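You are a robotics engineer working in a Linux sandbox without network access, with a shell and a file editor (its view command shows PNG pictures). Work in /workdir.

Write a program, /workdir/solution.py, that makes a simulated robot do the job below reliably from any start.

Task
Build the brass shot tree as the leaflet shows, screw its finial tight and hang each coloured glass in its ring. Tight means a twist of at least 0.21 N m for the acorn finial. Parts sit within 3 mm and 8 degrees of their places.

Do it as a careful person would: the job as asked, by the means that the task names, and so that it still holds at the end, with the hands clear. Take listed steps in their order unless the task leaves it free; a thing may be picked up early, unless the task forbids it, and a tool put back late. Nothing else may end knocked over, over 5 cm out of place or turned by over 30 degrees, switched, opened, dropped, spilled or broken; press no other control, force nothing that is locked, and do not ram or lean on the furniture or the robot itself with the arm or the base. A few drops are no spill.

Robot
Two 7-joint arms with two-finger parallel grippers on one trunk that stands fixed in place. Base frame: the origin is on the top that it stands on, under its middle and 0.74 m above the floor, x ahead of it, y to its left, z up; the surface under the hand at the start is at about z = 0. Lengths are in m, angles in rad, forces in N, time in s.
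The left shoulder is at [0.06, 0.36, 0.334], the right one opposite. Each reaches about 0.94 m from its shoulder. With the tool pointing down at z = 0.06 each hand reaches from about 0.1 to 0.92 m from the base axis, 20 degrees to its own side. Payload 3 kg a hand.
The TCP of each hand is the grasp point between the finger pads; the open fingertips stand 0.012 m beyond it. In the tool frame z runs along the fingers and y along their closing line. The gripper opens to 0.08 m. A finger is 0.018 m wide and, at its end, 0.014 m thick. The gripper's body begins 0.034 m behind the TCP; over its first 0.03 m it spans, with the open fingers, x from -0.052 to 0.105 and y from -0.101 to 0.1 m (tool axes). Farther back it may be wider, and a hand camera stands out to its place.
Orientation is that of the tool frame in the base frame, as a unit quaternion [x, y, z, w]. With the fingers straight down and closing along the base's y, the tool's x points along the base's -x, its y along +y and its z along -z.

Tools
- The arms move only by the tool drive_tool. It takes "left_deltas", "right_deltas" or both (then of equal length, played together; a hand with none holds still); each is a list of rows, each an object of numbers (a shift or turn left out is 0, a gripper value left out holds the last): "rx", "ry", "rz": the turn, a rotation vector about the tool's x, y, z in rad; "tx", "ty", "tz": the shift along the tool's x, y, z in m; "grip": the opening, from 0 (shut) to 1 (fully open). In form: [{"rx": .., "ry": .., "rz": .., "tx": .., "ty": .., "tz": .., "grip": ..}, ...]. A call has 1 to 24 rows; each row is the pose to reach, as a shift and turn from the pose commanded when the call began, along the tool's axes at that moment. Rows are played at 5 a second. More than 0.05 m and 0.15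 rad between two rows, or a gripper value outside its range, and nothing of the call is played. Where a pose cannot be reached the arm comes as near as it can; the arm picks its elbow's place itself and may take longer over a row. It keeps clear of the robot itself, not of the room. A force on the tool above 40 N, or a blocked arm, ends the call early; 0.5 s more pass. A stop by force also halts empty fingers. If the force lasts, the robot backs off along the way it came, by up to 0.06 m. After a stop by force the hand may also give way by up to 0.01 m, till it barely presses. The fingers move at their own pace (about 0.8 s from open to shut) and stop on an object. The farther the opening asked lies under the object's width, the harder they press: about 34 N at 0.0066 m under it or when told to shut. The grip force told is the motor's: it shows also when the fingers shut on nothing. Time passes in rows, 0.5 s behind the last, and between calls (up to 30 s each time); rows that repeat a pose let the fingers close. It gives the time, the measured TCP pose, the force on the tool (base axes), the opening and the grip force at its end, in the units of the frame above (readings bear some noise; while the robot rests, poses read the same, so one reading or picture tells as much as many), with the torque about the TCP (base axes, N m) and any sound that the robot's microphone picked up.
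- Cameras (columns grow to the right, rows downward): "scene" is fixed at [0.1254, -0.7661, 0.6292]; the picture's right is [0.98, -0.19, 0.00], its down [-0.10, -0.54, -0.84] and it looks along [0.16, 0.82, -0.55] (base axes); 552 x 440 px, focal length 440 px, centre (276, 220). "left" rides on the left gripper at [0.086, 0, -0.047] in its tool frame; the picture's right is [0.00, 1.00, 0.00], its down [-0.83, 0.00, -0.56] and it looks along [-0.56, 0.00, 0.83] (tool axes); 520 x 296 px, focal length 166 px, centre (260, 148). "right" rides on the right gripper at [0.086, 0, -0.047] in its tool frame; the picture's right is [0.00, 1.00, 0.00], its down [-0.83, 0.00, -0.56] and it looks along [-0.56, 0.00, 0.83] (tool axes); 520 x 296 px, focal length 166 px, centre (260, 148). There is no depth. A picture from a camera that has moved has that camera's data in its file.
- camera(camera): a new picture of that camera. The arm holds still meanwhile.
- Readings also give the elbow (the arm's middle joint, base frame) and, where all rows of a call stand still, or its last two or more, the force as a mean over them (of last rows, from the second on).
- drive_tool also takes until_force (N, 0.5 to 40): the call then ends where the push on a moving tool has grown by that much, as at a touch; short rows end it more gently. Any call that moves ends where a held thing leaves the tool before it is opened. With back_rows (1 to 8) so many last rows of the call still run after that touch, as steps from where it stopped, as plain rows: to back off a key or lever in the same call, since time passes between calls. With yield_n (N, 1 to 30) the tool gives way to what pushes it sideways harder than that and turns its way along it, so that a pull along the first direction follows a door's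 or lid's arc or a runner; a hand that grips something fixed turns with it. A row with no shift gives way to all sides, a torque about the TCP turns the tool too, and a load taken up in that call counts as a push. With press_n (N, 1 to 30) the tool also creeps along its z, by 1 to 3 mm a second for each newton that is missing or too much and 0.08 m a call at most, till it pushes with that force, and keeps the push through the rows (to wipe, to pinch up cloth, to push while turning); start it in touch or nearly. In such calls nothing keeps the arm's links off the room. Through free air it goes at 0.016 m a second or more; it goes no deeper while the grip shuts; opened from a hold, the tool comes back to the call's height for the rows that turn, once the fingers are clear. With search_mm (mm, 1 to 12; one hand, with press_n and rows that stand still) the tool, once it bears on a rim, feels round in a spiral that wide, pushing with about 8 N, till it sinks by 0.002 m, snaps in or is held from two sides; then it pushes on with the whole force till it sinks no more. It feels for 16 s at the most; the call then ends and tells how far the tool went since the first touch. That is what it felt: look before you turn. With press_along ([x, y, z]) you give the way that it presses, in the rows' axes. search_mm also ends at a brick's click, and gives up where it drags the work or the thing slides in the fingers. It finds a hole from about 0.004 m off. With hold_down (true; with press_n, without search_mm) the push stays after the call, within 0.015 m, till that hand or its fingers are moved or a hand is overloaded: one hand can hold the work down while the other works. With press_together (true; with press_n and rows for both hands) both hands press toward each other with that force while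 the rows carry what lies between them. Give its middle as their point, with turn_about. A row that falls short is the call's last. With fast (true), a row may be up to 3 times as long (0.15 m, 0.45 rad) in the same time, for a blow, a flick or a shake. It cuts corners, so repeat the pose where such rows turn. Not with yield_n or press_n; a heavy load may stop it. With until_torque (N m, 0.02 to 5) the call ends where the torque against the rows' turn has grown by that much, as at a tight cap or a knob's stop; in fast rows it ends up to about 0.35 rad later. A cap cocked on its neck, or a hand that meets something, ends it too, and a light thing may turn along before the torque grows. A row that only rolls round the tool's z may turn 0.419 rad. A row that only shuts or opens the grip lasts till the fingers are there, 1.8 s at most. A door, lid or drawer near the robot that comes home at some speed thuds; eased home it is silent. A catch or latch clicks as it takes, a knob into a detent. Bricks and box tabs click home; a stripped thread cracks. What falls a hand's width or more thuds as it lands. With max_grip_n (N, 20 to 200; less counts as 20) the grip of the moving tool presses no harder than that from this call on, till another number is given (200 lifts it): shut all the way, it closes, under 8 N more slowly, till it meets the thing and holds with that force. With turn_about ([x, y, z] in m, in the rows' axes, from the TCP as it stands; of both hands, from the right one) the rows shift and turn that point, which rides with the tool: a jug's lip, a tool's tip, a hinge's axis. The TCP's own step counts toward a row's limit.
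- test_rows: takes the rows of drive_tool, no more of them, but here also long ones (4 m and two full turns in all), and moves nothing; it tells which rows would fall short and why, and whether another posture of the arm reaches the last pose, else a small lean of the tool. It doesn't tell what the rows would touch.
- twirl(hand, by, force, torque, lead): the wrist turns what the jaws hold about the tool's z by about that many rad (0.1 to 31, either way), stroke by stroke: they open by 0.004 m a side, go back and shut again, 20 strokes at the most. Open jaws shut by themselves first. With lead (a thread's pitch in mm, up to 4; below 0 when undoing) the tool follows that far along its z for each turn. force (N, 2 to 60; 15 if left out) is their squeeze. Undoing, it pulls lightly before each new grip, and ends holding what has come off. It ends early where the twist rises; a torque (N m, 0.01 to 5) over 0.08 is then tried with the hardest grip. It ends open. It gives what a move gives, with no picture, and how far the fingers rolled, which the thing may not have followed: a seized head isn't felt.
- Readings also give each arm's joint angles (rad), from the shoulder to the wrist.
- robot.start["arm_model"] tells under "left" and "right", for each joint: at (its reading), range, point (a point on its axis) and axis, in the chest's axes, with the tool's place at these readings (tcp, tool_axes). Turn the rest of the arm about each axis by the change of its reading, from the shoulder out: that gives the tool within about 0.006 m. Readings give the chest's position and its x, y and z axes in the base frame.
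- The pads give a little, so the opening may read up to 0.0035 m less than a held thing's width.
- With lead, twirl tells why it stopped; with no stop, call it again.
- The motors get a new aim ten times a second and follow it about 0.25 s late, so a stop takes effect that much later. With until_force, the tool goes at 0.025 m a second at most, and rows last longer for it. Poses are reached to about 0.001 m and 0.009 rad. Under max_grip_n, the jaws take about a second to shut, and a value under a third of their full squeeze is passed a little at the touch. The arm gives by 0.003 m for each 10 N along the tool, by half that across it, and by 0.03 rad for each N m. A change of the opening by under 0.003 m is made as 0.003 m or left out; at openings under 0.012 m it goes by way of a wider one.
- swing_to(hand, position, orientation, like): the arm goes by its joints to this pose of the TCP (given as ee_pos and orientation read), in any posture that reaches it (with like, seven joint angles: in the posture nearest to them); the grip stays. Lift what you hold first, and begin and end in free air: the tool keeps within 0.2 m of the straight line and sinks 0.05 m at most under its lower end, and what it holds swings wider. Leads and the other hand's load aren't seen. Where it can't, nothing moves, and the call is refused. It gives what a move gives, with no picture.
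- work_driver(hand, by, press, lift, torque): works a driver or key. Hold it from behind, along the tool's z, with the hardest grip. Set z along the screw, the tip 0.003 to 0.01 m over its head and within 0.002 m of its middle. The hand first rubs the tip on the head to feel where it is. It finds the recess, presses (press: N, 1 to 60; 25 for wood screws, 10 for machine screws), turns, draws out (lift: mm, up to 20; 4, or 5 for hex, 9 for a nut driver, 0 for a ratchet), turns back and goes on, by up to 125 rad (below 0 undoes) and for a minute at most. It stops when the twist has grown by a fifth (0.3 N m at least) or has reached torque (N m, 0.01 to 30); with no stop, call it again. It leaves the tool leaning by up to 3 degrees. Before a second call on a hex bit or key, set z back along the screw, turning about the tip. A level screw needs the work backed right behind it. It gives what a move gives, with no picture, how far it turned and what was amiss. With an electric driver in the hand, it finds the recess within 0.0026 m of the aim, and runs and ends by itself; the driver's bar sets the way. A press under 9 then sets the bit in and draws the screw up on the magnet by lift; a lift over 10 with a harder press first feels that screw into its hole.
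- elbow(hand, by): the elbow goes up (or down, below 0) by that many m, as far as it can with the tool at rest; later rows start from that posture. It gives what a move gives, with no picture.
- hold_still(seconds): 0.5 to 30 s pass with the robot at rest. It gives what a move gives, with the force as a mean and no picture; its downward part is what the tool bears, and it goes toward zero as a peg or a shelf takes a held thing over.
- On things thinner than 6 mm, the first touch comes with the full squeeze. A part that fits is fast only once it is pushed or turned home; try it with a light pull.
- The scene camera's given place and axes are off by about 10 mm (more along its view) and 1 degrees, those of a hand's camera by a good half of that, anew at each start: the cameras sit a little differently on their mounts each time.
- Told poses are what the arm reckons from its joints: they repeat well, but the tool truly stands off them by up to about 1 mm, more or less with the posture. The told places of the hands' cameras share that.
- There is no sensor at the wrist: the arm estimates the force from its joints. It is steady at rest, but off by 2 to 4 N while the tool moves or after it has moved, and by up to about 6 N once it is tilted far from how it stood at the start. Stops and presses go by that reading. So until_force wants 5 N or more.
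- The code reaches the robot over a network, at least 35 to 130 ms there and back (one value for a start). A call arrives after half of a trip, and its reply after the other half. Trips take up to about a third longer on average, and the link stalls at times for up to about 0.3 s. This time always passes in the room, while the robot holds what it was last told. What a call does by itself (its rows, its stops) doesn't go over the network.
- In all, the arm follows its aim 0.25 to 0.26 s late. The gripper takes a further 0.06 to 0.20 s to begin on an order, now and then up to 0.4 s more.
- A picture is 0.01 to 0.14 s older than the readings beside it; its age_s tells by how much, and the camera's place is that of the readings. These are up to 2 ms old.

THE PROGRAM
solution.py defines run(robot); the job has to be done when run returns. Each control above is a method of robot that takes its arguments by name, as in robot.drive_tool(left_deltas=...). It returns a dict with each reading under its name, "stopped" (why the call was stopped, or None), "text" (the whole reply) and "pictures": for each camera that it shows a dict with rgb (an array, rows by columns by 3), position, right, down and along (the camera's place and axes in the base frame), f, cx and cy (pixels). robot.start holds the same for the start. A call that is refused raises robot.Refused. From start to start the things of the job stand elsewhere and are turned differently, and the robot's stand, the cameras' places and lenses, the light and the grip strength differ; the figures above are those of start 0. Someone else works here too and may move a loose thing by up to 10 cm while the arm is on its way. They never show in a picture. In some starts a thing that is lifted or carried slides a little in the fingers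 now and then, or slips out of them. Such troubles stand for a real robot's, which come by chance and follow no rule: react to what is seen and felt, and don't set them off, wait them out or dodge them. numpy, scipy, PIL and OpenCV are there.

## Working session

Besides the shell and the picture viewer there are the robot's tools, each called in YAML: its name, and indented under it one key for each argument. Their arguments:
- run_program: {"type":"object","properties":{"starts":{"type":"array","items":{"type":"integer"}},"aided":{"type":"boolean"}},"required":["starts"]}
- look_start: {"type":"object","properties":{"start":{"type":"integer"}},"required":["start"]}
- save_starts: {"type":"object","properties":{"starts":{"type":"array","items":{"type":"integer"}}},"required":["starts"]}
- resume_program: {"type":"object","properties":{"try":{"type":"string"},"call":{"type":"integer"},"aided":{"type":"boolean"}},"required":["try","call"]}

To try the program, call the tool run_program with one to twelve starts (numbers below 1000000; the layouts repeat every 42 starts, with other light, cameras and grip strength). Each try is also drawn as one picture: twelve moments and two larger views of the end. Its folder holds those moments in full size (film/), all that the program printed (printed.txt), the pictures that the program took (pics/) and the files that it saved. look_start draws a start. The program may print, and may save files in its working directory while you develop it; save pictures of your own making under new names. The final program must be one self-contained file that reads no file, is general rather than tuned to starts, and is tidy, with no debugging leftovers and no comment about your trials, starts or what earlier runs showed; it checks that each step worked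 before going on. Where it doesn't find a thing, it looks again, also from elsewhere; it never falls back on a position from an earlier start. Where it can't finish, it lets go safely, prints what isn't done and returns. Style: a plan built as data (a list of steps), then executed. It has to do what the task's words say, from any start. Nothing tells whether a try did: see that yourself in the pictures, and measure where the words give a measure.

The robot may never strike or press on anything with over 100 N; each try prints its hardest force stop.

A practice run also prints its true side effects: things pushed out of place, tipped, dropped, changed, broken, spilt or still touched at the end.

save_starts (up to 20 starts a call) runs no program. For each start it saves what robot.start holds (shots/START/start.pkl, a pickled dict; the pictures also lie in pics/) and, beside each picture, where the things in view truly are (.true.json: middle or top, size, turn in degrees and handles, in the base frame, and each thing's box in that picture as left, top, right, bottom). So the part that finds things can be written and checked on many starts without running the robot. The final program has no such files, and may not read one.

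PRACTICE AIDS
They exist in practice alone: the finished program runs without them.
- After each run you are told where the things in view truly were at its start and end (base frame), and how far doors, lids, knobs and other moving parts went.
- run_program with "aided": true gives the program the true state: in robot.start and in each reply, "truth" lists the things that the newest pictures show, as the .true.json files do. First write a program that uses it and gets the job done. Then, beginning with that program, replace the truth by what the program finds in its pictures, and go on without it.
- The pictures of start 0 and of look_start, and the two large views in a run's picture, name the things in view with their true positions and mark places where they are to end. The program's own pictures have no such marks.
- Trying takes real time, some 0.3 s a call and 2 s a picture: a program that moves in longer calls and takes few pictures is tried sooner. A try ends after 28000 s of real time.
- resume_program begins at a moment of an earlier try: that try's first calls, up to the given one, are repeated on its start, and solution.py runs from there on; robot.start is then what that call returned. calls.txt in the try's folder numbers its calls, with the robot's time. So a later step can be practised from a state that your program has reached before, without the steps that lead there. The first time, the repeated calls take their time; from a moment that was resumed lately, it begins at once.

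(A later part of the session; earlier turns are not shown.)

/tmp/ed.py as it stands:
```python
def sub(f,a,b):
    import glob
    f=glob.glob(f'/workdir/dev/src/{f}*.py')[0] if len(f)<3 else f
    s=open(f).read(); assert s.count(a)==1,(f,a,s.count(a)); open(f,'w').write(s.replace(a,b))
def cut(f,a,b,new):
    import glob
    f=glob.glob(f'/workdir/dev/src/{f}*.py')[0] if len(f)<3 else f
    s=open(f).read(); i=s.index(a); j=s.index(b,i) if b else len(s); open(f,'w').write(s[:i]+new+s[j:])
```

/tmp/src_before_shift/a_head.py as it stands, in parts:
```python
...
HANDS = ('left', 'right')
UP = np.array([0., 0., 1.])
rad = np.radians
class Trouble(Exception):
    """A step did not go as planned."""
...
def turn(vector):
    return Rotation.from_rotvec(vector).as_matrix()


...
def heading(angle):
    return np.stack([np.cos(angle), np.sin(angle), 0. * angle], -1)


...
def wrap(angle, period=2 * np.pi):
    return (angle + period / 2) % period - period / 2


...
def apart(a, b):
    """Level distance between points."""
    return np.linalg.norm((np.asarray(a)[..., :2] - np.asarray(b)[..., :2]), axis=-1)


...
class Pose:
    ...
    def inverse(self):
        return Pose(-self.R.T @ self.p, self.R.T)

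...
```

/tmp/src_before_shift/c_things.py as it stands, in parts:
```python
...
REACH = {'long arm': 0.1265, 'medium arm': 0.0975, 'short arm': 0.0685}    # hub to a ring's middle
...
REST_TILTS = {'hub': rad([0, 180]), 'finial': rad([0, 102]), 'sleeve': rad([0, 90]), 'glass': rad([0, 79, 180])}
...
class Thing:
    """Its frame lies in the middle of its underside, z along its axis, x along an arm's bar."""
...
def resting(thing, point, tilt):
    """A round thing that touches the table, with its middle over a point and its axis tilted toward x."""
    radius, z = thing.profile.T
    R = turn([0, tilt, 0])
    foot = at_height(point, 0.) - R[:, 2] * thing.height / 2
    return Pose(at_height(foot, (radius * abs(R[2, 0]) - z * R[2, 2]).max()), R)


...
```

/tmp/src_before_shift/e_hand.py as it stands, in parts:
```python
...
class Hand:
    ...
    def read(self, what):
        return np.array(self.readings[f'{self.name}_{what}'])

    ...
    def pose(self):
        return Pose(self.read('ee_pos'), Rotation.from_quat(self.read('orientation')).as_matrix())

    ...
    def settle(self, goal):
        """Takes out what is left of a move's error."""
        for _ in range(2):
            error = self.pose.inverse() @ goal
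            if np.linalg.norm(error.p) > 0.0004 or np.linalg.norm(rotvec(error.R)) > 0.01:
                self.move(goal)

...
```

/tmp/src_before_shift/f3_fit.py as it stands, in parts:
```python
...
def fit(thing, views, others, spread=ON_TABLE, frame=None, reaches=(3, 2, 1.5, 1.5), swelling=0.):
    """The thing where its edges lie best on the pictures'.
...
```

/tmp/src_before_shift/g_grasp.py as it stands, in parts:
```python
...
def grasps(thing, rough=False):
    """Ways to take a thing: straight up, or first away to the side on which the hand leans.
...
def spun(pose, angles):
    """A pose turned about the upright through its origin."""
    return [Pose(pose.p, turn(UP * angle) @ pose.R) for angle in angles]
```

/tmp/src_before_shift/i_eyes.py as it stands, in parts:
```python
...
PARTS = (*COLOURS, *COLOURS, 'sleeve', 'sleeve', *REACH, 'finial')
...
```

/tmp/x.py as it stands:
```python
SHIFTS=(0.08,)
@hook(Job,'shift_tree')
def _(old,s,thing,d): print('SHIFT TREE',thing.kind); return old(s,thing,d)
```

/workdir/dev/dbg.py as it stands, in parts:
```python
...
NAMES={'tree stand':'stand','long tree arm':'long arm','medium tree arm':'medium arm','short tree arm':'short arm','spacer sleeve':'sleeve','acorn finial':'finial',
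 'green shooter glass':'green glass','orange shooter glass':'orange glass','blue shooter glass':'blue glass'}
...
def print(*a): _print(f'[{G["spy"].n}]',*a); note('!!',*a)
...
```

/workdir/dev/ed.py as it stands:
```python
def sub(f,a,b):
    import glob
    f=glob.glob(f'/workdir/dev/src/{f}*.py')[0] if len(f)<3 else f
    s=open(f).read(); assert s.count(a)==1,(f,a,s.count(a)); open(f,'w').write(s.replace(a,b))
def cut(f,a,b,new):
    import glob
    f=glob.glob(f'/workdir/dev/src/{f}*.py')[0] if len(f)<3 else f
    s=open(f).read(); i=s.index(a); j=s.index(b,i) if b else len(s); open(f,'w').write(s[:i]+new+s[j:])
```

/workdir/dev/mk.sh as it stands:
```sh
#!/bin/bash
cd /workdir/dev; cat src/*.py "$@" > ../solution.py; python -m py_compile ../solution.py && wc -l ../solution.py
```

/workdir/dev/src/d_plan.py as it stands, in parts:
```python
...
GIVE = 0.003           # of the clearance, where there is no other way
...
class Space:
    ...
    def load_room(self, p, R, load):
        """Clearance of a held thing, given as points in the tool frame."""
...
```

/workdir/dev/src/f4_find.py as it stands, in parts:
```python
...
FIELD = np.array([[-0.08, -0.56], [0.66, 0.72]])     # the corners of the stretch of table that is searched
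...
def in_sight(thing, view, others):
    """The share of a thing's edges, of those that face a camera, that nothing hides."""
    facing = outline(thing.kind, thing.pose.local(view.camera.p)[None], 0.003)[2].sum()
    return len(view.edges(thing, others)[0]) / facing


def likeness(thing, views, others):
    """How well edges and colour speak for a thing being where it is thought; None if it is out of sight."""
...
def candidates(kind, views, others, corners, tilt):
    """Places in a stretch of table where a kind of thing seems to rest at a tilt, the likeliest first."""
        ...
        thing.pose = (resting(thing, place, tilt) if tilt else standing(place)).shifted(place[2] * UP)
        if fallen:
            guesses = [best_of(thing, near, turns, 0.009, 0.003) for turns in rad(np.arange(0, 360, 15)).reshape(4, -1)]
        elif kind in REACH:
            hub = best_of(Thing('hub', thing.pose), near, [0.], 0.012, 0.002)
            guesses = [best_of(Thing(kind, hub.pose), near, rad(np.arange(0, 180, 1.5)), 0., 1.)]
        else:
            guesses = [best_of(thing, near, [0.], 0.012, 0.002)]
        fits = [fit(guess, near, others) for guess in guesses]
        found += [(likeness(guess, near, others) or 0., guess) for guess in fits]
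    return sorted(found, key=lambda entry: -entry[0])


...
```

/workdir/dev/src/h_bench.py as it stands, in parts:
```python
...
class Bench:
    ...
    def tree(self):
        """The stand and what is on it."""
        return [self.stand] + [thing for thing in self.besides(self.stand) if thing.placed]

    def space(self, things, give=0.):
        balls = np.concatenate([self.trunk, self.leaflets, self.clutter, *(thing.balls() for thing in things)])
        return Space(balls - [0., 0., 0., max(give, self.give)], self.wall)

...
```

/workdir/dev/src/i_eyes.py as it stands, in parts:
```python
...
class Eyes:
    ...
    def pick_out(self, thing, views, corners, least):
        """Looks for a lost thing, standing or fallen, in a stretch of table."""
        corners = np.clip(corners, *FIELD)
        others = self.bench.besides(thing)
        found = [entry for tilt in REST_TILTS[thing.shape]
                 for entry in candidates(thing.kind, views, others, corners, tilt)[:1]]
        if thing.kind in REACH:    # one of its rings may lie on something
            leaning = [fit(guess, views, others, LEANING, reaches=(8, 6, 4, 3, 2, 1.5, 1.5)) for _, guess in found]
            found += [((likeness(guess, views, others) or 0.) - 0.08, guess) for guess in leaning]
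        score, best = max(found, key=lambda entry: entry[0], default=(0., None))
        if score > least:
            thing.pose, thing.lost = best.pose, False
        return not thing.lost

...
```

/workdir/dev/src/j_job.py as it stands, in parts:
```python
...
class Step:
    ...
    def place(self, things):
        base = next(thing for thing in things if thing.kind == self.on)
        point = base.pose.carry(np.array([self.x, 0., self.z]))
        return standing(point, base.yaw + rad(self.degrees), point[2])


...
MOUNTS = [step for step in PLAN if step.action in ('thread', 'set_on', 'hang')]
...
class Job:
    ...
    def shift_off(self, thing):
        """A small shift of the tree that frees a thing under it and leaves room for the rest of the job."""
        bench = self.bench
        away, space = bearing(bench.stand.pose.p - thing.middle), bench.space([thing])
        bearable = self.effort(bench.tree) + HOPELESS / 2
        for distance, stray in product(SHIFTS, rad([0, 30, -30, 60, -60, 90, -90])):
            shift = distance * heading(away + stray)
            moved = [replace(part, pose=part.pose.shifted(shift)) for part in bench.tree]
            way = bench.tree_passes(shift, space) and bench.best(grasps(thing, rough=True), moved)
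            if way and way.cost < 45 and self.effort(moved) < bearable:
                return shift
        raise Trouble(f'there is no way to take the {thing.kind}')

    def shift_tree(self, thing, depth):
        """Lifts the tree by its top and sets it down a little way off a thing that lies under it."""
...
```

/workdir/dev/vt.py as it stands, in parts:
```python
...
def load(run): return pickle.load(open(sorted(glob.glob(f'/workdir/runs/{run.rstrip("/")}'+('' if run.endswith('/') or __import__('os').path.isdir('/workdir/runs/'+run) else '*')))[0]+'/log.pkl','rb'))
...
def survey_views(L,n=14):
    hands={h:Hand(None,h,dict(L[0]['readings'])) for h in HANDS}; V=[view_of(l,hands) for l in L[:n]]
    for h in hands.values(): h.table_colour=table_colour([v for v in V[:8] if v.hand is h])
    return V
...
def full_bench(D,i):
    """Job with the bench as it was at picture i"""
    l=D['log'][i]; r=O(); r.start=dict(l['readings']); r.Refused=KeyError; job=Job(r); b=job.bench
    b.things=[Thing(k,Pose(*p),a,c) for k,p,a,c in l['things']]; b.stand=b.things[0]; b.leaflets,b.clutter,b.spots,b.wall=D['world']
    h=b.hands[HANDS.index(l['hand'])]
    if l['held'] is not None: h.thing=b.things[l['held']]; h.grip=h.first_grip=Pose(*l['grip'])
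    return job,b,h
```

View /workdir/v/a.png

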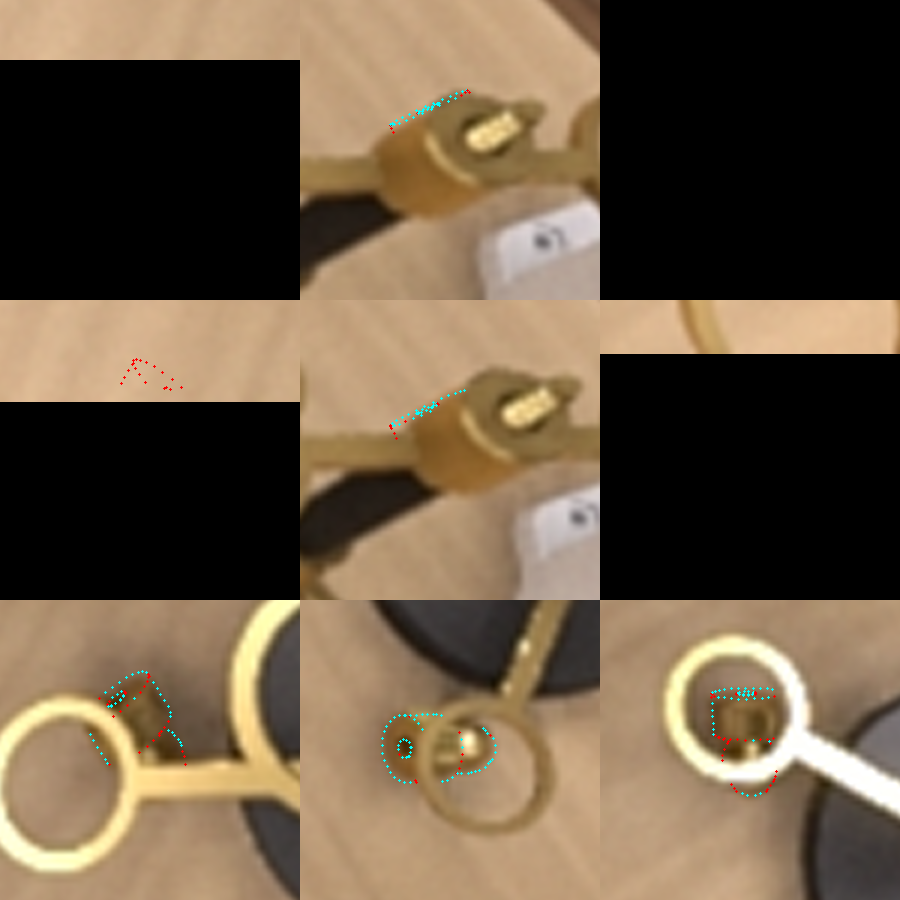

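```bash
cd /workdir/dev; cat > e1.py <<'EOF'
from ed import *
sub('f4','''        fits = [fit(guess, near, others) for guess in guesses]
        found += [(likeness(guess, near, others) or 0., guess) for guess in fits]
''','''        for guess in (fit(guess, near, others) for guess in guesses):
            shown = min(1., sum(in_sight(guess, view, others) for view in near) / 1.2)
            found.append((shown * (likeness(guess, near, others) or 0.), guess))
''')
sub('i','''                 for entry in candidates(thing.kind, views, others, corners, tilt)[:1]]
''','''                 for entry in candidates(thing.kind, views, others, corners, tilt)[:3]]
''')
sub('i','''        score, best = max(found, key=lambda entry: entry[0], default=(0., None))
''','''        clutter = self.bench.clutter
        found = [(score - 0.15 * (apart(clutter, guess.middle) < 0.008).any(), guess) for score, guess in found]
        score, best = max(found, key=lambda entry: entry[0], default=(0., None))
''')
sub('i','''reaches=(8, 6, 4, 3, 2, 1.5, 1.5)) for _, guess in found]''','''reaches=(8, 6, 4, 3, 2, 1.5, 1.5)) for _, guess in found]''')
sub('j','''                return shift
        raise Trouble(f'there is no way to take the {thing.kind}')
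''','''                return shift
        thing.lost = True          # it may have been mistaken
        raise Trouble(f'there is no way to take the {thing.kind}')
''')
EOF
python e1.py; rm e1.py; cat > /tmp/s4.py <<'EOF'
exec(open('/workdir/dev/vt.py').read())
import os
runs=sorted(glob.glob('/workdir/runs/*/log.pkl'))[int(sys.argv[1])::2]; seen=set()
for r in runs[::-1]:
    name=r.split('/')[-2]; st=name.split('start')[1]
    if st in seen: continue
    D=pickle.load(open(r,'rb'))
    if not isinstance(D,dict) or 'log' not in D: continue
    L=D['log']; n=sum('find' in (l.get('step') or '') for l in L)
    if n<12 or n>14 or len(L)<n+6 or not L[0]['truth'] or 'bodies' not in L[0]: continue
    seen.add(st)
    mounts={h:next((l['mount'] for l in L[n:] if l['hand']==h),None) for h in HANDS}
    if None in mounts.values(): continue
    V=survey_views(L,n)
    for v in V: v.hand.mount=Pose(*mounts[v.hand.name])
    for v in V: v.settle(np.zeros(6))
    k,p,a,c=L[n]['things'][0]; things=[Thing(k,Pose(*p),True)]
    G['spy'].truth=T=list({(t['name'],tuple(t['centre'])):t for l in L[:n] for t in l['truth'] or []}.values())
    out=[]
    for kind in dict.fromkeys(PARTS):
        found=candidates(kind,V,things,FIELD,REST_TILTS['finial'][1]*(kind=='finial'))
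        for _ in range(PARTS.count(kind)):
            found=[(s,t) for s,t in found if all(apart(t.middle,o.middle)>0.018 for o in things)]
            if not found: out.append(kind+' NONE'); continue
            s,t=found[0]; things.append(t); e=min(np.linalg.norm(t.middle-x['centre']) for x in T if NAMES.get(x['name'])==kind)
            out.append((kind,s,e))
        found=[(s,t) for s,t in found if all(apart(t.middle,o.middle)>0.018 for o in things)]
        if found and found[0][0]>0.4: out.append('%s false %.2f'%(kind,found[0][0]))
    ok=[o for o in out if isinstance(o,tuple)]
    print(name,'min %s %.2f'%min(ok,key=lambda o:o[1])[:2],'maxerr %.1f'%(1e3*max(o[2] for o in ok)),'finial %.2f %.1f'%(ok[-1][1],ok[-1][2]*1e3),[o for o in out if isinstance(o,str)],flush=True)
EOF
export OMP_NUM_THREADS=1; python /tmp/s4.py 0 > /tmp/o0 2>&1 & python /tmp/s4.py 1 > /tmp/o1 2>&1; wait; cat /tmp/o0 /tmp/o1
```

```text
044_start7 min finial 0.69 maxerr 1.5 finial 0.69 1.5 ['sleeve false 0.44']
044_start38 min finial 0.72 maxerr 1.0 finial 0.72 0.7 ['long arm false 0.43']
041_start6 min blue glass 0.73 maxerr 3.0 finial 0.74 0.9 ['long arm false 0.41']
041_start34 min finial 0.67 maxerr 1.1 finial 0.67 1.1 ['long arm false 0.43']
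040_start5 min finial 0.67 maxerr 1.5 finial 0.67 1.5 []
040_start10 min orange glass 0.69 maxerr 1.3 finial 0.74 0.9 ['long arm false 0.48']
035_start22 min orange glass 0.73 maxerr 1.5 finial 0.82 1.1 ['long arm false 0.49']
034_start31 min finial 0.68 maxerr 1.6 finial 0.68 1.2 ['long arm false 0.46', 'medium arm false 0.41']
032_start0 min finial 0.63 maxerr 1.2 finial 0.63 0.8 ['long arm false 0.41']
044_start39 min finial 0.65 maxerr 1.7 finial 0.65 1.1 ['long arm false 0.58']
041_start38 min finial 0.74 maxerr 1.1 finial 0.74 0.7 ['long arm false 0.42']
041_start22 min orange glass 0.75 maxerr 1.5 finial 0.81 1.0 ['long arm false 0.49']
040_start20 min finial 0.68 maxerr 1.9 finial 0.68 0.8 ['long arm false 0.41', 'medium arm false 0.44']
040_start1 min orange glass 0.62 maxerr 2.1 finial 0.70 1.6 []
035_start13 min finial 0.73 maxerr 1.1 finial 0.73 0.7 ['long arm false 0.43']
034_start3 min blue glass 0.62 maxerr 0.9 finial 0.67 0.9 ['medium arm false 0.43']
034_start10 min orange glass 0.68 maxerr 1.6 finial 0.75 1.0 ['sleeve false 0.43', 'long arm false 0.44']
033_start0 min finial 0.66 maxerr 1.1 finial 0.66 0.8 ['long arm false 0.41', 'medium arm false 0.41']
```

```bash
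cd /workdir/dev; python mkres.py 044_start39 102 10 12 /tmp/x.py
```

```text
2254 ../solution.py
call 515
```

resume_program:
  try: "044_start39"
  call: 515
  aided: true

```text
start 39: the program ran to its end; ended at 1214 s after 140 calls; force stops 0; side effects: tr arm1 was dropped, not set down; tr finial was dropped, not set down; tr arm2 was dropped, not set down; tr shot10 was dropped, not set down; tr sleeve0 was dropped, not set down; tr sleeve1 was dropped, not set down; picture: runs/047_start39/film.png
truly, at the start (base frame, m): tree stand middle [0.303, 0.22, 0.108], turned -86.0 degrees; long tree arm middle [0.4, 0.349, 0.009], turned 3.0 degrees; spacer sleeve middle [0.159, 0.497, 0.023], turned -168.0 degrees; green shooter glass middle [0.48, 0.021, 0.029], turned -158.0 degrees; green shooter glass middle [0.39, 0.094, 0.029], turned 174.0 degrees; medium tree arm middle [0.362, 0.437, 0.009], turned -7.0 degrees; spacer sleeve middle [0.168, 0.082, 0.023], turned 172.0 degrees; orange shooter glass middle [0.079, 0.148, 0.029], turned -180.0 degrees; orange shooter glass middle [0.253, 0.056, 0.029], turned -39.0 degrees; short tree arm middle [0.373, 0.588, 0.009], turned 118.0 degrees; blue shooter glass middle [0.137, 0.236, 0.029], turned 151.0 degrees; blue shooter glass middle [0.284, -0.082, 0.029], turned 137.0 degrees; acorn finial middle [0.484, 0.236, 0.012], turned 171.0 degrees; shot tree leaflet middle [0.671, 0.109, 0.133], turned -90.0 degrees; absinthe glass middle [0.42, 0.795, 0.053], turned -90.0 degrees; pewter saucer middle [0.31, 0.795, 0.007], turned -90.0 degrees
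truly, at the end (base frame, m): tree stand middle [0.303, 0.219, 0.108], turned -87.0 degrees; long tree arm middle [0.303, 0.219, 0.067], turned 35.0 degrees; spacer sleeve middle [0.303, 0.219, 0.163], turned 57.0 degrees; green shooter glass middle [0.48, 0.021, 0.029], turned -158.0 degrees; green shooter glass middle [0.39, 0.094, 0.029], turned 174.0 degrees; medium tree arm middle [0.303, 0.219, 0.131], turned -87.0 degrees; spacer sleeve middle [0.304, 0.219, 0.099], turned -125.0 degrees; orange shooter glass middle [0.476, 0.371, 0.022], turned -9.0 degrees; orange shooter glass middle [0.321, 0.053, 0.022], turned -115.0 degrees; short tree arm middle [0.303, 0.219, 0.195], turned 153.0 degrees; blue shooter glass middle [0.378, -0.022, 0.029], turned 161.0 degrees; blue shooter glass middle [0.284, -0.082, 0.029], turned 137.0 degrees; acorn finial middle [0.392, 0.279, 0.012], turned 174.0 degrees; absinthe glass middle [0.42, 0.795, 0.053], turned -90.0 degrees; absinthe glass middle [0.42, 0.895, 0.053], turned -90.0 degrees; copper stirring spoon middle [0.237, -0.527, 0.021], turned -90.0 degrees
[6] pick_out finial True like 0.55 from (483.7 234.4 311.2) to (391.8 277.3 12.7) tilt 102 ERR (-0.2 -1.7 0.7) tilt 102/103
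[6] aside finial
[6] set_on the finial: there is no way to take the finial
[6] aside finial
[6] set_on the finial: there is no way to take the finial
[6] aside finial
[6] SHIFT TREE finial
[18] set_on the finial: the right hand met something
[29] aside finial
[29] SHIFT TREE finial
[40] set_on the finial: the right hand met something
[51] aside finial
[51] SHIFT TREE finial
[63] set_on the finial: the right hand met something
[74] aside finial
[74] SHIFT TREE finial
[86] set_on the finial: the right hand met something
[98] aside finial
[98] SHIFT TREE finial
[111] set_on the finial: the right hand met something
[122] aside finial
[122] SHIFT TREE finial
[136] set_on the finial: the right hand met something
[136] Stopped: could not set_on the finial. Not done: set_on the finial, tighten the finial.
```

```bash
cd /workdir; sed -n 14,48p runs/047_start39/log.txt | cut -c1-400
```

```text
!! SHIFT TREE finial
    [7] swing l [0.2592, 0.7406, 0.4038] F[1.2, 1.1, 1.2] g0.0801 t930.2 
    [8] swing r [0.5915, -0.3312, 0.399] F[0.7, -1.3, -0.5] g0.0377 t932.4 
    [9] swing r [0.3034, 0.2186, 0.3501] F[1.1, -1.5, 0.3] g0.0377 t935.2 
    [11] drive r [0.3023, 0.2194, 0.35] F[1.4, -2.0, -0.1] g0.0457 t936.9 
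    [12] drive r [0.3017, 0.2197, 0.2585] F[0.6, -1.4, -1.6] g0.0457 t938.2 
    [13] pic 3 right
  sight stand sup 0.76/78 shift (0.2 -0.3 0.0) ERR (-0.7 -0.3 0.0) yaw -0.6 tilt 0/0
    [14] drive r [0.3026, 0.2196, 0.2187] F[0.1, 0.0, 0.5] g0.0457 t941.1 6.0
    [15] drive r [0.3026, 0.2196, 0.2185] F[0.0, 0.0, 0.4] g0.0073 t942.3 
    [16] drive r [0.3031, 0.2187, 0.2271] F[-3.4, -3.7, -3.2] g0.0075 t943.8 
    [17] drive r [0.3018, 0.2187, 0.2323] F[1.3, -0.6, -1.0] g0.0 t944.4  stopped in row 1 (right hand): the held thing left the tool; the commanded pose is now the measured one
    [18] drive r [0.302, 0.2186, 0.2322] F[1.2, -0.6, -0.7] g0.0462 t945.7 
!! set_on the finial: the right hand met something
    [19] drive r [0.3012, 0.2183, 0.3506] F[1.1, -0.1, 0.1] g0.0462 t947.1 
    [20] swing r [0.59, -0.3317, 0.399] F[0.8, -1.2, -0.7] g0.0462 t950.4 
    [21] swing r [0.2606, -0.7392, 0.4036] F[0.7, -0.2, -0.3] g0.0462 t953.1 
    [22] swing l [0.3422, 0.3161, 0.3496] F[2.1, 0.8, -1.0] g0.0801 t955.1 
    [23] pic 4 left
    [24] swing l [0.23, 0.1708, 0.3499] F[2.0, 0.9, -1.5] g0.0801 t957.0 
    [25] pic 5 left
    [26] swing l [0.3509, 0.0336, 0.3497] F[0.3, 0.8, 0.3] g0.0801 t959.3 
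    [27] pic 6 left
    [28] swing l [0.4632, 0.1786, 0.3506] F[0.4, 1.9, 0.4] g0.0801 t961.6 
    [29] pic 7 left
!! aside finial
!! SHIFT TREE finial
    [30] swing l [0.2602, 0.7397, 0.4037] F[1.5, 2.1, -0.8] g0.0801 t979.1 
    [31] swing r [0.5888, -0.3338, 0.4003] F[0.7, -1.1, -0.5] g0.0462 t982.6 
    [32] swing r [0.3018, 0.2183, 0.35] F[1.0, -0.1, 0.5] g0.0462 t985.4 
    [34] drive r [0.3021, 0.218, 0.3499] F[0.9, -0.9, -0.8] g0.0462 t986.1 
    [35] drive r [0.3016, 0.2192, 0.2592] F[0.7, -1.8, -0.3] g0.0462 t988.0 
    [36] pic 8 right
  sight stand sup 0.69/90 shift (0.4 1.2 0.0) ERR (-0.7 -1.4 0.0) yaw -0.6 tilt 0/0
    [37] drive r [0.3029, 0.2199, 0.2179] F[0.5, -0.3, -0.1] g0.0462 t991.0 6.0
```

```bash
cd /workdir/dev; cat > /tmp/u2.py <<'EOF'
exec(open('/workdir/dev/vt.py').read())
rng=np.random.default_rng(int(sys.argv[1])); t0=time.time(); n=bad=0
Ds=[load(r) for r in ('044_start39','044_start38','040_start5','041_start22','040_start1','041_start6')]
while time.time()-t0<420:
    D=Ds[rng.integers(len(Ds))]; job,b,h=full_bench(D,16); h.thing=None
    k=rng.choice([1,2,3,4,5,6,7,8,9,10,11]); tree=[b.stand]
    for m in MOUNTS[:k]: tree.append(Thing(m.kind,m.place(tree),True))
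    kind=MOUNTS[k].kind
    if kind in REACH: continue
    b.things=tree; b.give=GIVE; b.clutter=np.zeros((0,4))
    th=Thing(kind,None); r=np.sqrt(rng.uniform(0.09**2,0.2**2)); a=rng.uniform(0,2*np.pi); p=b.stand.pose.p+r*heading(a)
    R=turn(UP*rng.uniform(0,7)); q=resting(th,np.zeros(3),REST_TILTS[th.shape][1]); th.pose=Pose(p*[1,1,0],R)@q
    if b.space(tree).load_room(th.pose.p[None],th.pose.R[None],th.skin)[0]<0 or not b.best(grasps(th,True),[]): continue
    n+=1
    if b.best(grasps(th,True),tree): continue
    bad+=1; res=[]
    for ang in (20,-20,28,-28,45,-45,60,-60):
        M=spun(b.stand.pose,[rad(ang)])[0]@b.stand.pose.inverse(); moved=[replace(t,pose=M@t.pose) for t in tree]
        w=b.best(grasps(th,True),moved); res.append('%d:%s'%(ang,'%.0f'%w.cost if w else '-'))
    print(k,kind,'r %.3f a %.0f'%(r,np.degrees(wrap(a-b.stand.yaw,np.pi))),*res,flush=True)
print(n,bad)
EOF
export OMP_NUM_THREADS=1; python /tmp/u2.py 0 > /tmp/o0 2>&1 & python /tmp/u2.py 1 > /tmp/o1 2>&1; wait; cat /tmp/o0 /tmp/o1 | sort -n
```

```text
1 sleeve r 0.093 a 41 20:- -20:14 28:- -28:13 45:- -45:12 60:- -60:12
1 sleeve r 0.142 a 2 20:8 -20:7 28:3 -28:5 45:2 -45:3 60:1 -60:2
1 sleeve r 0.143 a -1 20:8 -20:15 28:6 -28:12 45:5 -45:7 60:5 -60:5
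3 sleeve r 0.102 a 59 20:- -20:50 28:- -28:26 45:- -45:25 60:- -60:24
3 sleeve r 0.103 a -20 20:14 -20:- 28:13 -28:- 45:10 -45:- 60:9 -60:44
3 sleeve r 0.114 a 49 20:- -20:- 28:- -28:48 45:- -45:10 60:- -60:6
3 sleeve r 0.131 a 6 20:18 -20:15 28:9 -28:9 45:8 -45:47 60:4 -60:45
3 sleeve r 0.132 a -62 20:- -20:- 28:- -28:- 45:- -45:- 60:- -60:-
3 sleeve r 0.154 a -21 20:9 -20:- 28:7 -28:25 45:5 -45:25 60:7 -60:25
3 sleeve r 0.161 a -8 20:8 -20:41 28:4 -28:43 45:1 -45:19 60:1 -60:61
5 finial r 0.091 a 71 20:- -20:- 28:- -28:- 45:- -45:- 60:- -60:-
5 finial r 0.101 a 35 20:- -20:- 28:- -28:- 45:- -45:- 60:- -60:18
5 finial r 0.102 a 3 20:- -20:- 28:- -28:- 45:- -45:- 60:23 -60:-
5 finial r 0.109 a -49 20:26 -20:- 28:- -28:- 45:- -45:- 60:- -60:-
5 finial r 0.112 a -13 20:- -20:- 28:- -28:- 45:49 -45:- 60:18 -60:-
5 finial r 0.131 a -2 20:16 -20:- 28:13 -28:- 45:10 -45:- 60:13 -60:-
5 finial r 0.139 a 2 20:17 -20:21 28:12 -28:14 45:14 -45:- 60:37 -60:-
5 finial r 0.186 a -62 20:- -20:- 28:- -28:32 45:- -45:33 60:- -60:-
6 green glass r 0.100 a 21 20:- -20:- 28:- -28:- 45:- -45:- 60:- -60:61
6 green glass r 0.103 a 28 20:- -20:- 28:- -28:- 45:- -45:- 60:- -60:-
6 green glass r 0.109 a 77 20:- -20:59 28:- -28:37 45:68 -45:- 60:68 -60:43
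6 green glass r 0.111 a -16 20:- -20:- 28:54 -28:- 45:- -45:- 60:- -60:-
6 green glass r 0.113 a -59 20:- -20:- 28:- -28:- 45:- -45:- 60:- -60:-
6 green glass r 0.113 a 64 20:62 -20:37 28:39 -28:30 45:- -45:28 60:- -60:28
6 green glass r 0.120 a -14 20:31 -20:- 28:38 -28:- 45:39 -45:- 60:34 -60:-
6 green glass r 0.128 a -7 20:66 -20:- 28:28 -28:- 45:- -45:61 60:60 -60:-
7 green glass r 0.097 a -13 20:- -20:- 28:- -28:- 45:- -45:- 60:36 -60:-
7 green glass r 0.109 a 7 20:- -20:63 28:- -28:60 45:59 -45:- 60:34 -60:-
7 green glass r 0.111 a 7 20:- -20:61 28:- -28:37 45:33 -45:- 60:30 -60:-
7 green glass r 0.113 a 37 20:- -20:- 28:- -28:- 45:- -45:55 60:- -60:30
7 green glass r 0.119 a 1 20:17 -20:40 28:16 -28:34 45:33 -45:62 60:30 -60:-
7 green glass r 0.143 a 11 20:- -20:20 28:51 -28:27 45:27 -45:- 60:28 -60:31
7 green glass r 0.166 a -72 20:- -20:- 28:- -28:38 45:- -45:42 60:- -60:-
8 orange glass r 0.091 a 36 20:- -20:- 28:- -28:- 45:- -45:60 60:- -60:37
8 orange glass r 0.098 a -9 20:61 -20:- 28:35 -28:- 45:13 -45:36 60:9 -60:-
8 orange glass r 0.110 a -33 20:- -20:- 28:- -28:- 45:- -45:- 60:- -60:-
8 orange glass r 0.120 a 60 20:44 -20:28 28:42 -28:9 45:39 -45:27 60:- -60:-
8 orange glass r 0.121 a -20 20:62 -20:- 28:- -28:- 45:- -45:- 60:64 -60:-
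8 orange glass r 0.123 a 83 20:- -20:- 28:- -28:- 45:- -45:67 60:- -60:67
8 orange glass r 0.129 a -15 20:8 -20:- 28:13 -28:- 45:29 -45:23 60:12 -60:49
8 orange glass r 0.130 a 2 20:28 -20:35 28:3 -28:33 45:4 -45:27 60:6 -60:59
8 orange glass r 0.149 a 2 20:- -20:29 28:72 -28:30 45:27 -45:60 60:26 -60:61
8 orange glass r 0.161 a -70 20:- -20:- 28:- -28:- 45:- -45:73 60:- -60:-
8 orange glass r 0.161 a 5 20:- -20:27 28:35 -28:28 45:29 -45:- 60:29 -60:58
9 orange glass r 0.111 a 84 20:- -20:- 28:- -28:- 45:- -45:- 60:- -60:-
9 orange glass r 0.125 a -12 20:25 -20:- 28:26 -28:37 45:29 -45:36 60:27 -60:39
9 orange glass r 0.133 a 16 20:- -20:- 28:- -28:- 45:27 -45:- 60:41 -60:-
9 orange glass r 0.134 a 51 20:69 -20:58 28:- -28:35 45:- -45:25 60:59 -60:23
9 orange glass r 0.137 a 1 20:- -20:32 28:28 -28:30 45:26 -45:40 60:24 -60:65
9 orange glass r 0.140 a -15 20:26 -20:- 28:29 -28:- 45:31 -45:- 60:40 -60:-
9 orange glass r 0.140 a 5 20:11 -20:33 28:10 -28:25 45:10 -45:37 60:26 -60:36
9 orange glass r 0.148 a 6 20:- -20:- 28:31 -28:- 45:26 -45:- 60:30 -60:-
9 orange glass r 0.165 a -76 20:- -20:28 28:- -28:50 45:47 -45:64 60:26 -60:67
10 blue glass r 0.093 a 49 20:- -20:- 28:- -28:- 45:- -45:35 60:- -60:35
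10 blue glass r 0.096 a -65 20:- -20:- 28:- -28:- 45:- -45:- 60:- -60:-
10 blue glass r 0.100 a 10 20:- -20:- 28:- -28:57 45:10 -45:- 60:10 -60:-
10 blue glass r 0.101 a -24 20:- -20:- 28:- -28:- 45:- -45:- 60:- -60:-
10 blue glass r 0.104 a 42 20:62 -20:- 28:- -28:- 45:- -45:34 60:- -60:33
10 blue glass r 0.110 a 61 20:- -20:63 28:- -28:36 45:- -45:30 60:- -60:30
10 blue glass r 0.117 a 78 20:- -20:61 28:- -28:61 45:- -45:41 60:- -60:45
10 blue glass r 0.121 a 55 20:- -20:- 28:- -28:- 45:- -45:- 60:- -60:-
10 blue glass r 0.124 a 57 20:37 -20:18 28:35 -28:18 45:- -45:22 60:- -60:29
10 blue glass r 0.158 a -62 20:- -20:- 28:- -28:- 45:- -45:- 60:- -60:-
10 blue glass r 0.164 a -38 20:- -20:- 28:- -28:- 45:- -45:- 60:- -60:-
10 blue glass r 0.168 a -85 20:- -20:- 28:- -28:- 45:- -45:- 60:- -60:-
10 blue glass r 0.177 a -63 20:- -20:- 28:- -28:- 45:- -45:- 60:- -60:-
10 blue glass r 0.182 a -3 20:54 -20:- 28:29 -28:- 45:26 -45:- 60:48 -60:-
10 blue glass r 0.185 a -7 20:31 -20:57 28:29 -28:34 45:26 -45:- 60:24 -60:31
11 blue glass r 0.090 a 86 20:- -20:- 28:- -28:- 45:- -45:- 60:- -60:-
11 blue glass r 0.094 a 75 20:- -20:35 28:- -28:35 45:- -45:36 60:- -60:40
11 blue glass r 0.102 a -29 20:- -20:- 28:- -28:- 45:- -45:- 60:- -60:-
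11 blue glass r 0.114 a -30 20:- -20:- 28:- -28:- 45:- -45:- 60:- -60:-
11 blue glass r 0.120 a -19 20:- -20:- 28:- -28:- 45:- -45:- 60:- -60:-
11 blue glass r 0.120 a -42 20:- -20:- 28:- -28:- 45:- -45:- 60:- -60:-
11 blue glass r 0.172 a 44 20:- -20:24 28:- -28:52 45:- -45:49 60:24 -60:47
123 39
166 36
```

```bash
cd /workdir; grep -B3 "left the tool" runs/047_start39/log.txt | cut -c1-150; grep -n "mass\|weigh" -ri runs/047_start39/calls.txt | head; sed -n 528,535p runs/047_start39/calls.txt | cut -c1-300
```

```text
    [14] drive r [0.3026, 0.2196, 0.2187] F[0.1, 0.0, 0.5] g0.0457 t941.1 6.0
    [15] drive r [0.3026, 0.2196, 0.2185] F[0.0, 0.0, 0.4] g0.0073 t942.3 
    [16] drive r [0.3031, 0.2187, 0.2271] F[-3.4, -3.7, -3.2] g0.0075 t943.8 
    [17] drive r [0.3018, 0.2187, 0.2323] F[1.3, -0.6, -1.0] g0.0 t944.4  stopped in row 1 (right hand): the held thing left the tool; the commanded p
--
  sight stand sup 0.69/90 shift (0.4 1.2 0.0) ERR (-0.7 -1.4 0.0) yaw -0.6 tilt 0/0
    [37] drive r [0.3029, 0.2199, 0.2179] F[0.5, -0.3, -0.1] g0.0462 t991.0 6.0
    [38] drive r [0.3027, 0.2199, 0.218] F[0.2, -0.5, -0.1] g0.0073 t992.1 
    [39] drive r [0.3036, 0.2205, 0.2335] F[-0.2, -0.7, -0.5] g0.0 t993.8  stopped in row 5 (right hand): the held thing left the tool; the commanded 
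--
  sight stand sup 0.76/83 shift (0.6 0.4 0.0) ERR (-0.9 -0.7 0.0) yaw -0.6 tilt 0/0
    [60] drive r [0.3032, 0.2202, 0.2182] F[0.6, 0.2, 0.6] g0.0457 t1041.8 6.0
    [61] drive r [0.3032, 0.2197, 0.2178] F[-0.6, -2.8, 0.1] g0.0073 t1043.2 
    [62] drive r [0.3028, 0.2197, 0.2333] F[1.0, -0.9, -1.3] g0.0 t1045.0  stopped in row 5 (right hand): the held thing left the tool; the commanded 
--
    [82] drive r [0.3027, 0.2192, 0.2186] F[1.0, -1.4, -1.1] g0.0461 t1091.6 6.0
    [83] drive r [0.3027, 0.2197, 0.2187] F[0.5, 0.6, 0.1] g0.0075 t1092.8 
    [84] drive r [0.303, 0.2181, 0.225] F[0.9, 4.0, -15.3] g0.0075 t1094.3 
    [85] drive r [0.2366, 0.1759, 0.2394] F[1.1, -0.8, -0.8] g0.0 t1098.2  stopped in row 16 (right hand): the held thing left the tool; the commanded
--
    [107] drive r [0.3025, 0.2186, 0.2176] F[1.3, -0.7, 0.8] g0.0457 t1146.6 6.0
    [108] drive r [0.3026, 0.2187, 0.2178] F[-0.6, 1.0, 0.3] g0.0073 t1148.0 
    [109] drive r [0.3013, 0.2174, 0.2248] F[-1.8, 0.3, -15.5] g0.0075 t1149.5 
    [110] drive r [0.2945, 0.2129, 0.2338] F[1.0, -0.8, -0.4] g0.0 t1150.3  stopped in row 3 (right hand): the held thing left the tool; the commanded
--
    [132] drive r [0.3027, 0.2196, 0.2191] F[2.8, 0.2, -0.6] g0.0457 t1200.4 6.0
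    [133] drive r [0.3025, 0.2193, 0.2189] F[1.0, -0.9, -0.2] g0.0073 t1201.6 
    [134] drive r [0.3041, 0.2193, 0.2346] F[0.3, -0.7, 0.5] g0.0 t1203.1 
    [135] drive r [0.3033, 0.219, 0.2328] F[0.8, -0.8, -0.2] g0.0 t1203.5  stopped in row 1 (right hand): the held thing left the tool; the commanded 
528 938.2 s camera
529 941.1 s drive_tool
530 942.3 s drive_tool
531 943.8 s drive_tool
532 944.4 s drive_tool
533 945.7 s drive_tool
534 947.1 s drive_tool
535 950.4 s swing_to
```

```bash
cd /workdir/dev; python - <<'EOF'
s=open('/tmp/u2.py').read()
a=s.index("    for ang in (20"); b=s.index("    print(k,kind")
s=s[:a]+'''    for sl,ang in product((0.046,-0.046,0.09,-0.09),(0,25,-25)):
        M=spun(b.stand.pose,[rad(ang)])[0]@Pose(np.array([sl,0,0]))@b.stand.pose.inverse(); moved=[replace(t,pose=M@t.pose) for t in tree]
        w=b.space(moved).load_room(th.pose.p[None],th.pose.R[None],th.skin)[0]>0.004 and b.best(grasps(th,True),moved); res.append('%3s'%('%.0f'%w.cost if w else '-')+(' |' if ang<0 else ''))
'''+s[b:]
open('/tmp/u3.py','w').write(s.replace("print(k,kind,'r %.3f a %.0f'","print('%2d'%k,kind[:3],'r %.3f a %3.0f'"))
EOF
export OMP_NUM_THREADS=1; python /tmp/u3.py 0 > /tmp/o0 2>&1 & python /tmp/u3.py 1 > /tmp/o1 2>&1; wait; cat /tmp/o0 /tmp/o1 | sort -n
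```

```text
 1 sle r 0.093 a  41   2  15   4 |   -   -   - |   2   4   2 |   -   -   4 |
 1 sle r 0.142 a   2   6   6   6 |   -   -  16 |   5   5   5 |   -   -   - |
 1 sle r 0.143 a  -1   9   6   9 |   -  12   - |   5   5   5 |   -   -   - |
 3 sle r 0.102 a  59   -   -  31 |  33  26   - |   -   -  16 |  12  15  21 |
 3 sle r 0.103 a -20  11   5  17 |   -   -   - |   3   2   1 |   -   -   - |
 3 sle r 0.114 a  49   -   -  17 |  10   8  23 |   -   -   8 |   5   5   9 |
 3 sle r 0.131 a   6   2   4   2 |   -   -   - |   1   1   1 |   -   -   - |
 3 sle r 0.132 a -62   -   -   - |   -   -   - |  23  23  23 |   -   -   - |
 3 sle r 0.154 a -21  15   6  18 |   -  48   - |   5   5   6 |   -   -   - |
 3 sle r 0.161 a  -8   -  15   - |  10   4   9 |   -   -   - |   4   3   4 |
 5 fin r 0.091 a  71   -   -   - |   -  16   - |   -   -  12 |   9   5   - |
 5 fin r 0.101 a  35  13  20  21 |   -   -   - |   3   3   3 |   -   -  19 |
 5 fin r 0.102 a   3   -  55  17 |   -   -   - |   2   2   2 |   -   -   - |
 5 fin r 0.109 a -49   8  15  14 |   -   -   - |   5   5   5 |   -   -   - |
 5 fin r 0.112 a -13   -  18  19 |   -   -   - |   5   5   4 |   -   -   - |
 5 fin r 0.131 a  -2   -   -   - |   8   8   5 |   -   -   - |   4   3   5 |
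 5 fin r 0.139 a   2   -   -   - |   5   5   5 |   -   -   - |   4   4   4 |
 5 fin r 0.186 a -62   -   -  31 |   -  25   - |   -   -  25 |  25  25   - |
 6 gre r 0.100 a  21  31  38  29 |   -   -   - |  20  20  23 |   -   -   - |
 6 gre r 0.103 a  28   -   -   - |  59   -  51 |   -   -   - |  20  20  20 |
 6 gre r 0.109 a  77  33  62  30 |   -  26   - |  27  16  20 |  28  20   - |
 6 gre r 0.111 a -16   -   -   - |  28  11  27 |   -   -   - |   1   1   1 |
 6 gre r 0.113 a -59   -   -   - |  22   -  24 |   -   -   - |  16  21  16 |
 6 gre r 0.128 a  -7   -   -   - |  25  21  25 |   -   -   - |   4   8   3 |
 7 gre r 0.097 a -13   -   -   - |   -  24  13 |   -   -   - |   3   4   2 |
 7 gre r 0.109 a   7   -   -   - |  60   -  28 |   -   -   - |  21  18  21 |
 7 gre r 0.111 a   7   -   -   - |  32  28  22 |   -   -   - |  20  20  20 |
 7 gre r 0.113 a  37  27  35  37 |   -   -  61 |  16  16  16 |   -   -  32 |
 7 gre r 0.119 a   1   -   -   - |  30  11  22 |   -   -   - |   2   1   5 |
 7 gre r 0.143 a  11   -   -   - |   6   4   5 |   -   -   - |   2   1   2 |
 7 gre r 0.166 a -72   -   -  42 |  35  35   - |  64   -  29 |  35  34   - |
 8 ora r 0.091 a  36   -   -   - |  31   -  56 |   -   -   - |  21  22  25 |
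 8 ora r 0.098 a  -9   -   -   - |  14   6  11 |   -   -   - |   1   1   1 |
 8 ora r 0.110 a -33  29  28   - |   -   -   - |   1   2   5 |   -   -   - |
 8 ora r 0.120 a  60  33   -  10 |  26  23  58 |  30   -   3 |  23   3  33 |
 8 ora r 0.121 a -20   -   -   - |  50  24  57 |   -   -   - |  25  24  10 |
 8 ora r 0.123 a  83   -   -   - |  55   -   - |   -   -  41 |  51  67   - |
 8 ora r 0.129 a -15   -   -   - |  24   1  25 |   -   -   - |   1   1   1 |
 8 ora r 0.130 a   2   -   -   - |  25   1   2 |   -   -   - |   1   1   1 |
 8 ora r 0.149 a   2   -   -   - |  24  25  25 |   -   -   - |  17   4  19 |
 8 ora r 0.161 a   5   -   -   - |  21  22  20 |   -   -   - |   3   4   2 |
 8 ora r 0.161 a -70   -   -  50 |   -  41   - |   -   -  61 |  37  37   - |
 9 ora r 0.125 a -12  22  20  23 |   -  35   - |   2   3   1 |   -   -   - |
 9 ora r 0.133 a  16   -   -   - |  26  26  24 |   -   -   - |  21  22  20 |
 9 ora r 0.134 a  51   -   -  31 |  21  23  31 |   -   -  23 |  19  19  21 |
 9 ora r 0.137 a   1   -   -   - |  22  21  21 |   -   -   - |  19  19  19 |
 9 ora r 0.140 a   5  21   4  20 |   -   -   - |   3   2   7 |   -   -   - |
 9 ora r 0.165 a -76  62  23   - |  28   -  23 |  37  25   - |  23  35  21 |
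10 blu r 0.096 a -65  30  35  34 |   -   -   - |  17  26  17 |   -  58   - |
10 blu r 0.100 a  10   -   -   - |  34  32   4 |   -   -   - |   1   1   1 |
10 blu r 0.101 a -24   -   -   - |  32  28   - |   -   -   - |   3   4   5 |
10 blu r 0.104 a  42  18  18  38 |   -   -   - |  21   1  22 |   -   -   7 |
10 blu r 0.110 a  61  40  33   - |  63   -  32 |  17  17  38 |  34   -  25 |
10 blu r 0.117 a  78  33   -  29 |   -  30   - |  25   -  18 |  27  23   - |
10 blu r 0.124 a  57  21   -   7 |  23  23  41 |  15   -   5 |  19   4  22 |
10 blu r 0.164 a -38  56  33   - |   -   -   - |  23  30  25 |   -   -   - |
10 blu r 0.168 a -85   -   -   - |   -   -   - |   -   -   - |   -   -   - |
10 blu r 0.182 a  -3  25  27  21 |   -   -   - |  21  21  21 |   -   -   - |
10 blu r 0.185 a  -7   -  57   - |  22  22  23 |   -   -   - |  21  19  20 |
11 blu r 0.090 a  86  44   -  38 |   -   -   - |  37   -  23 |  59  20   - |
11 blu r 0.094 a  75   -  33   - |   -   -  28 |  31  21   - |  33   -  21 |
11 blu r 0.102 a -29   -   -   - |   -   -   - |  33  28  32 |   -   -   - |
11 blu r 0.114 a -30   -   -   - |   -   -   - |  33  33  39 |   -   -   - |
11 blu r 0.120 a -19   -  22   - |   -   -   - |  19  18  19 |   -   -   - |
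11 blu r 0.120 a -42   -   -   - |   -   -   - |  51  61  30 |   -   -   - |
11 blu r 0.172 a  44   -   -  49 |  29  21  27 |   -   -  24 |   1   1   2 |
106 35
155 31
```

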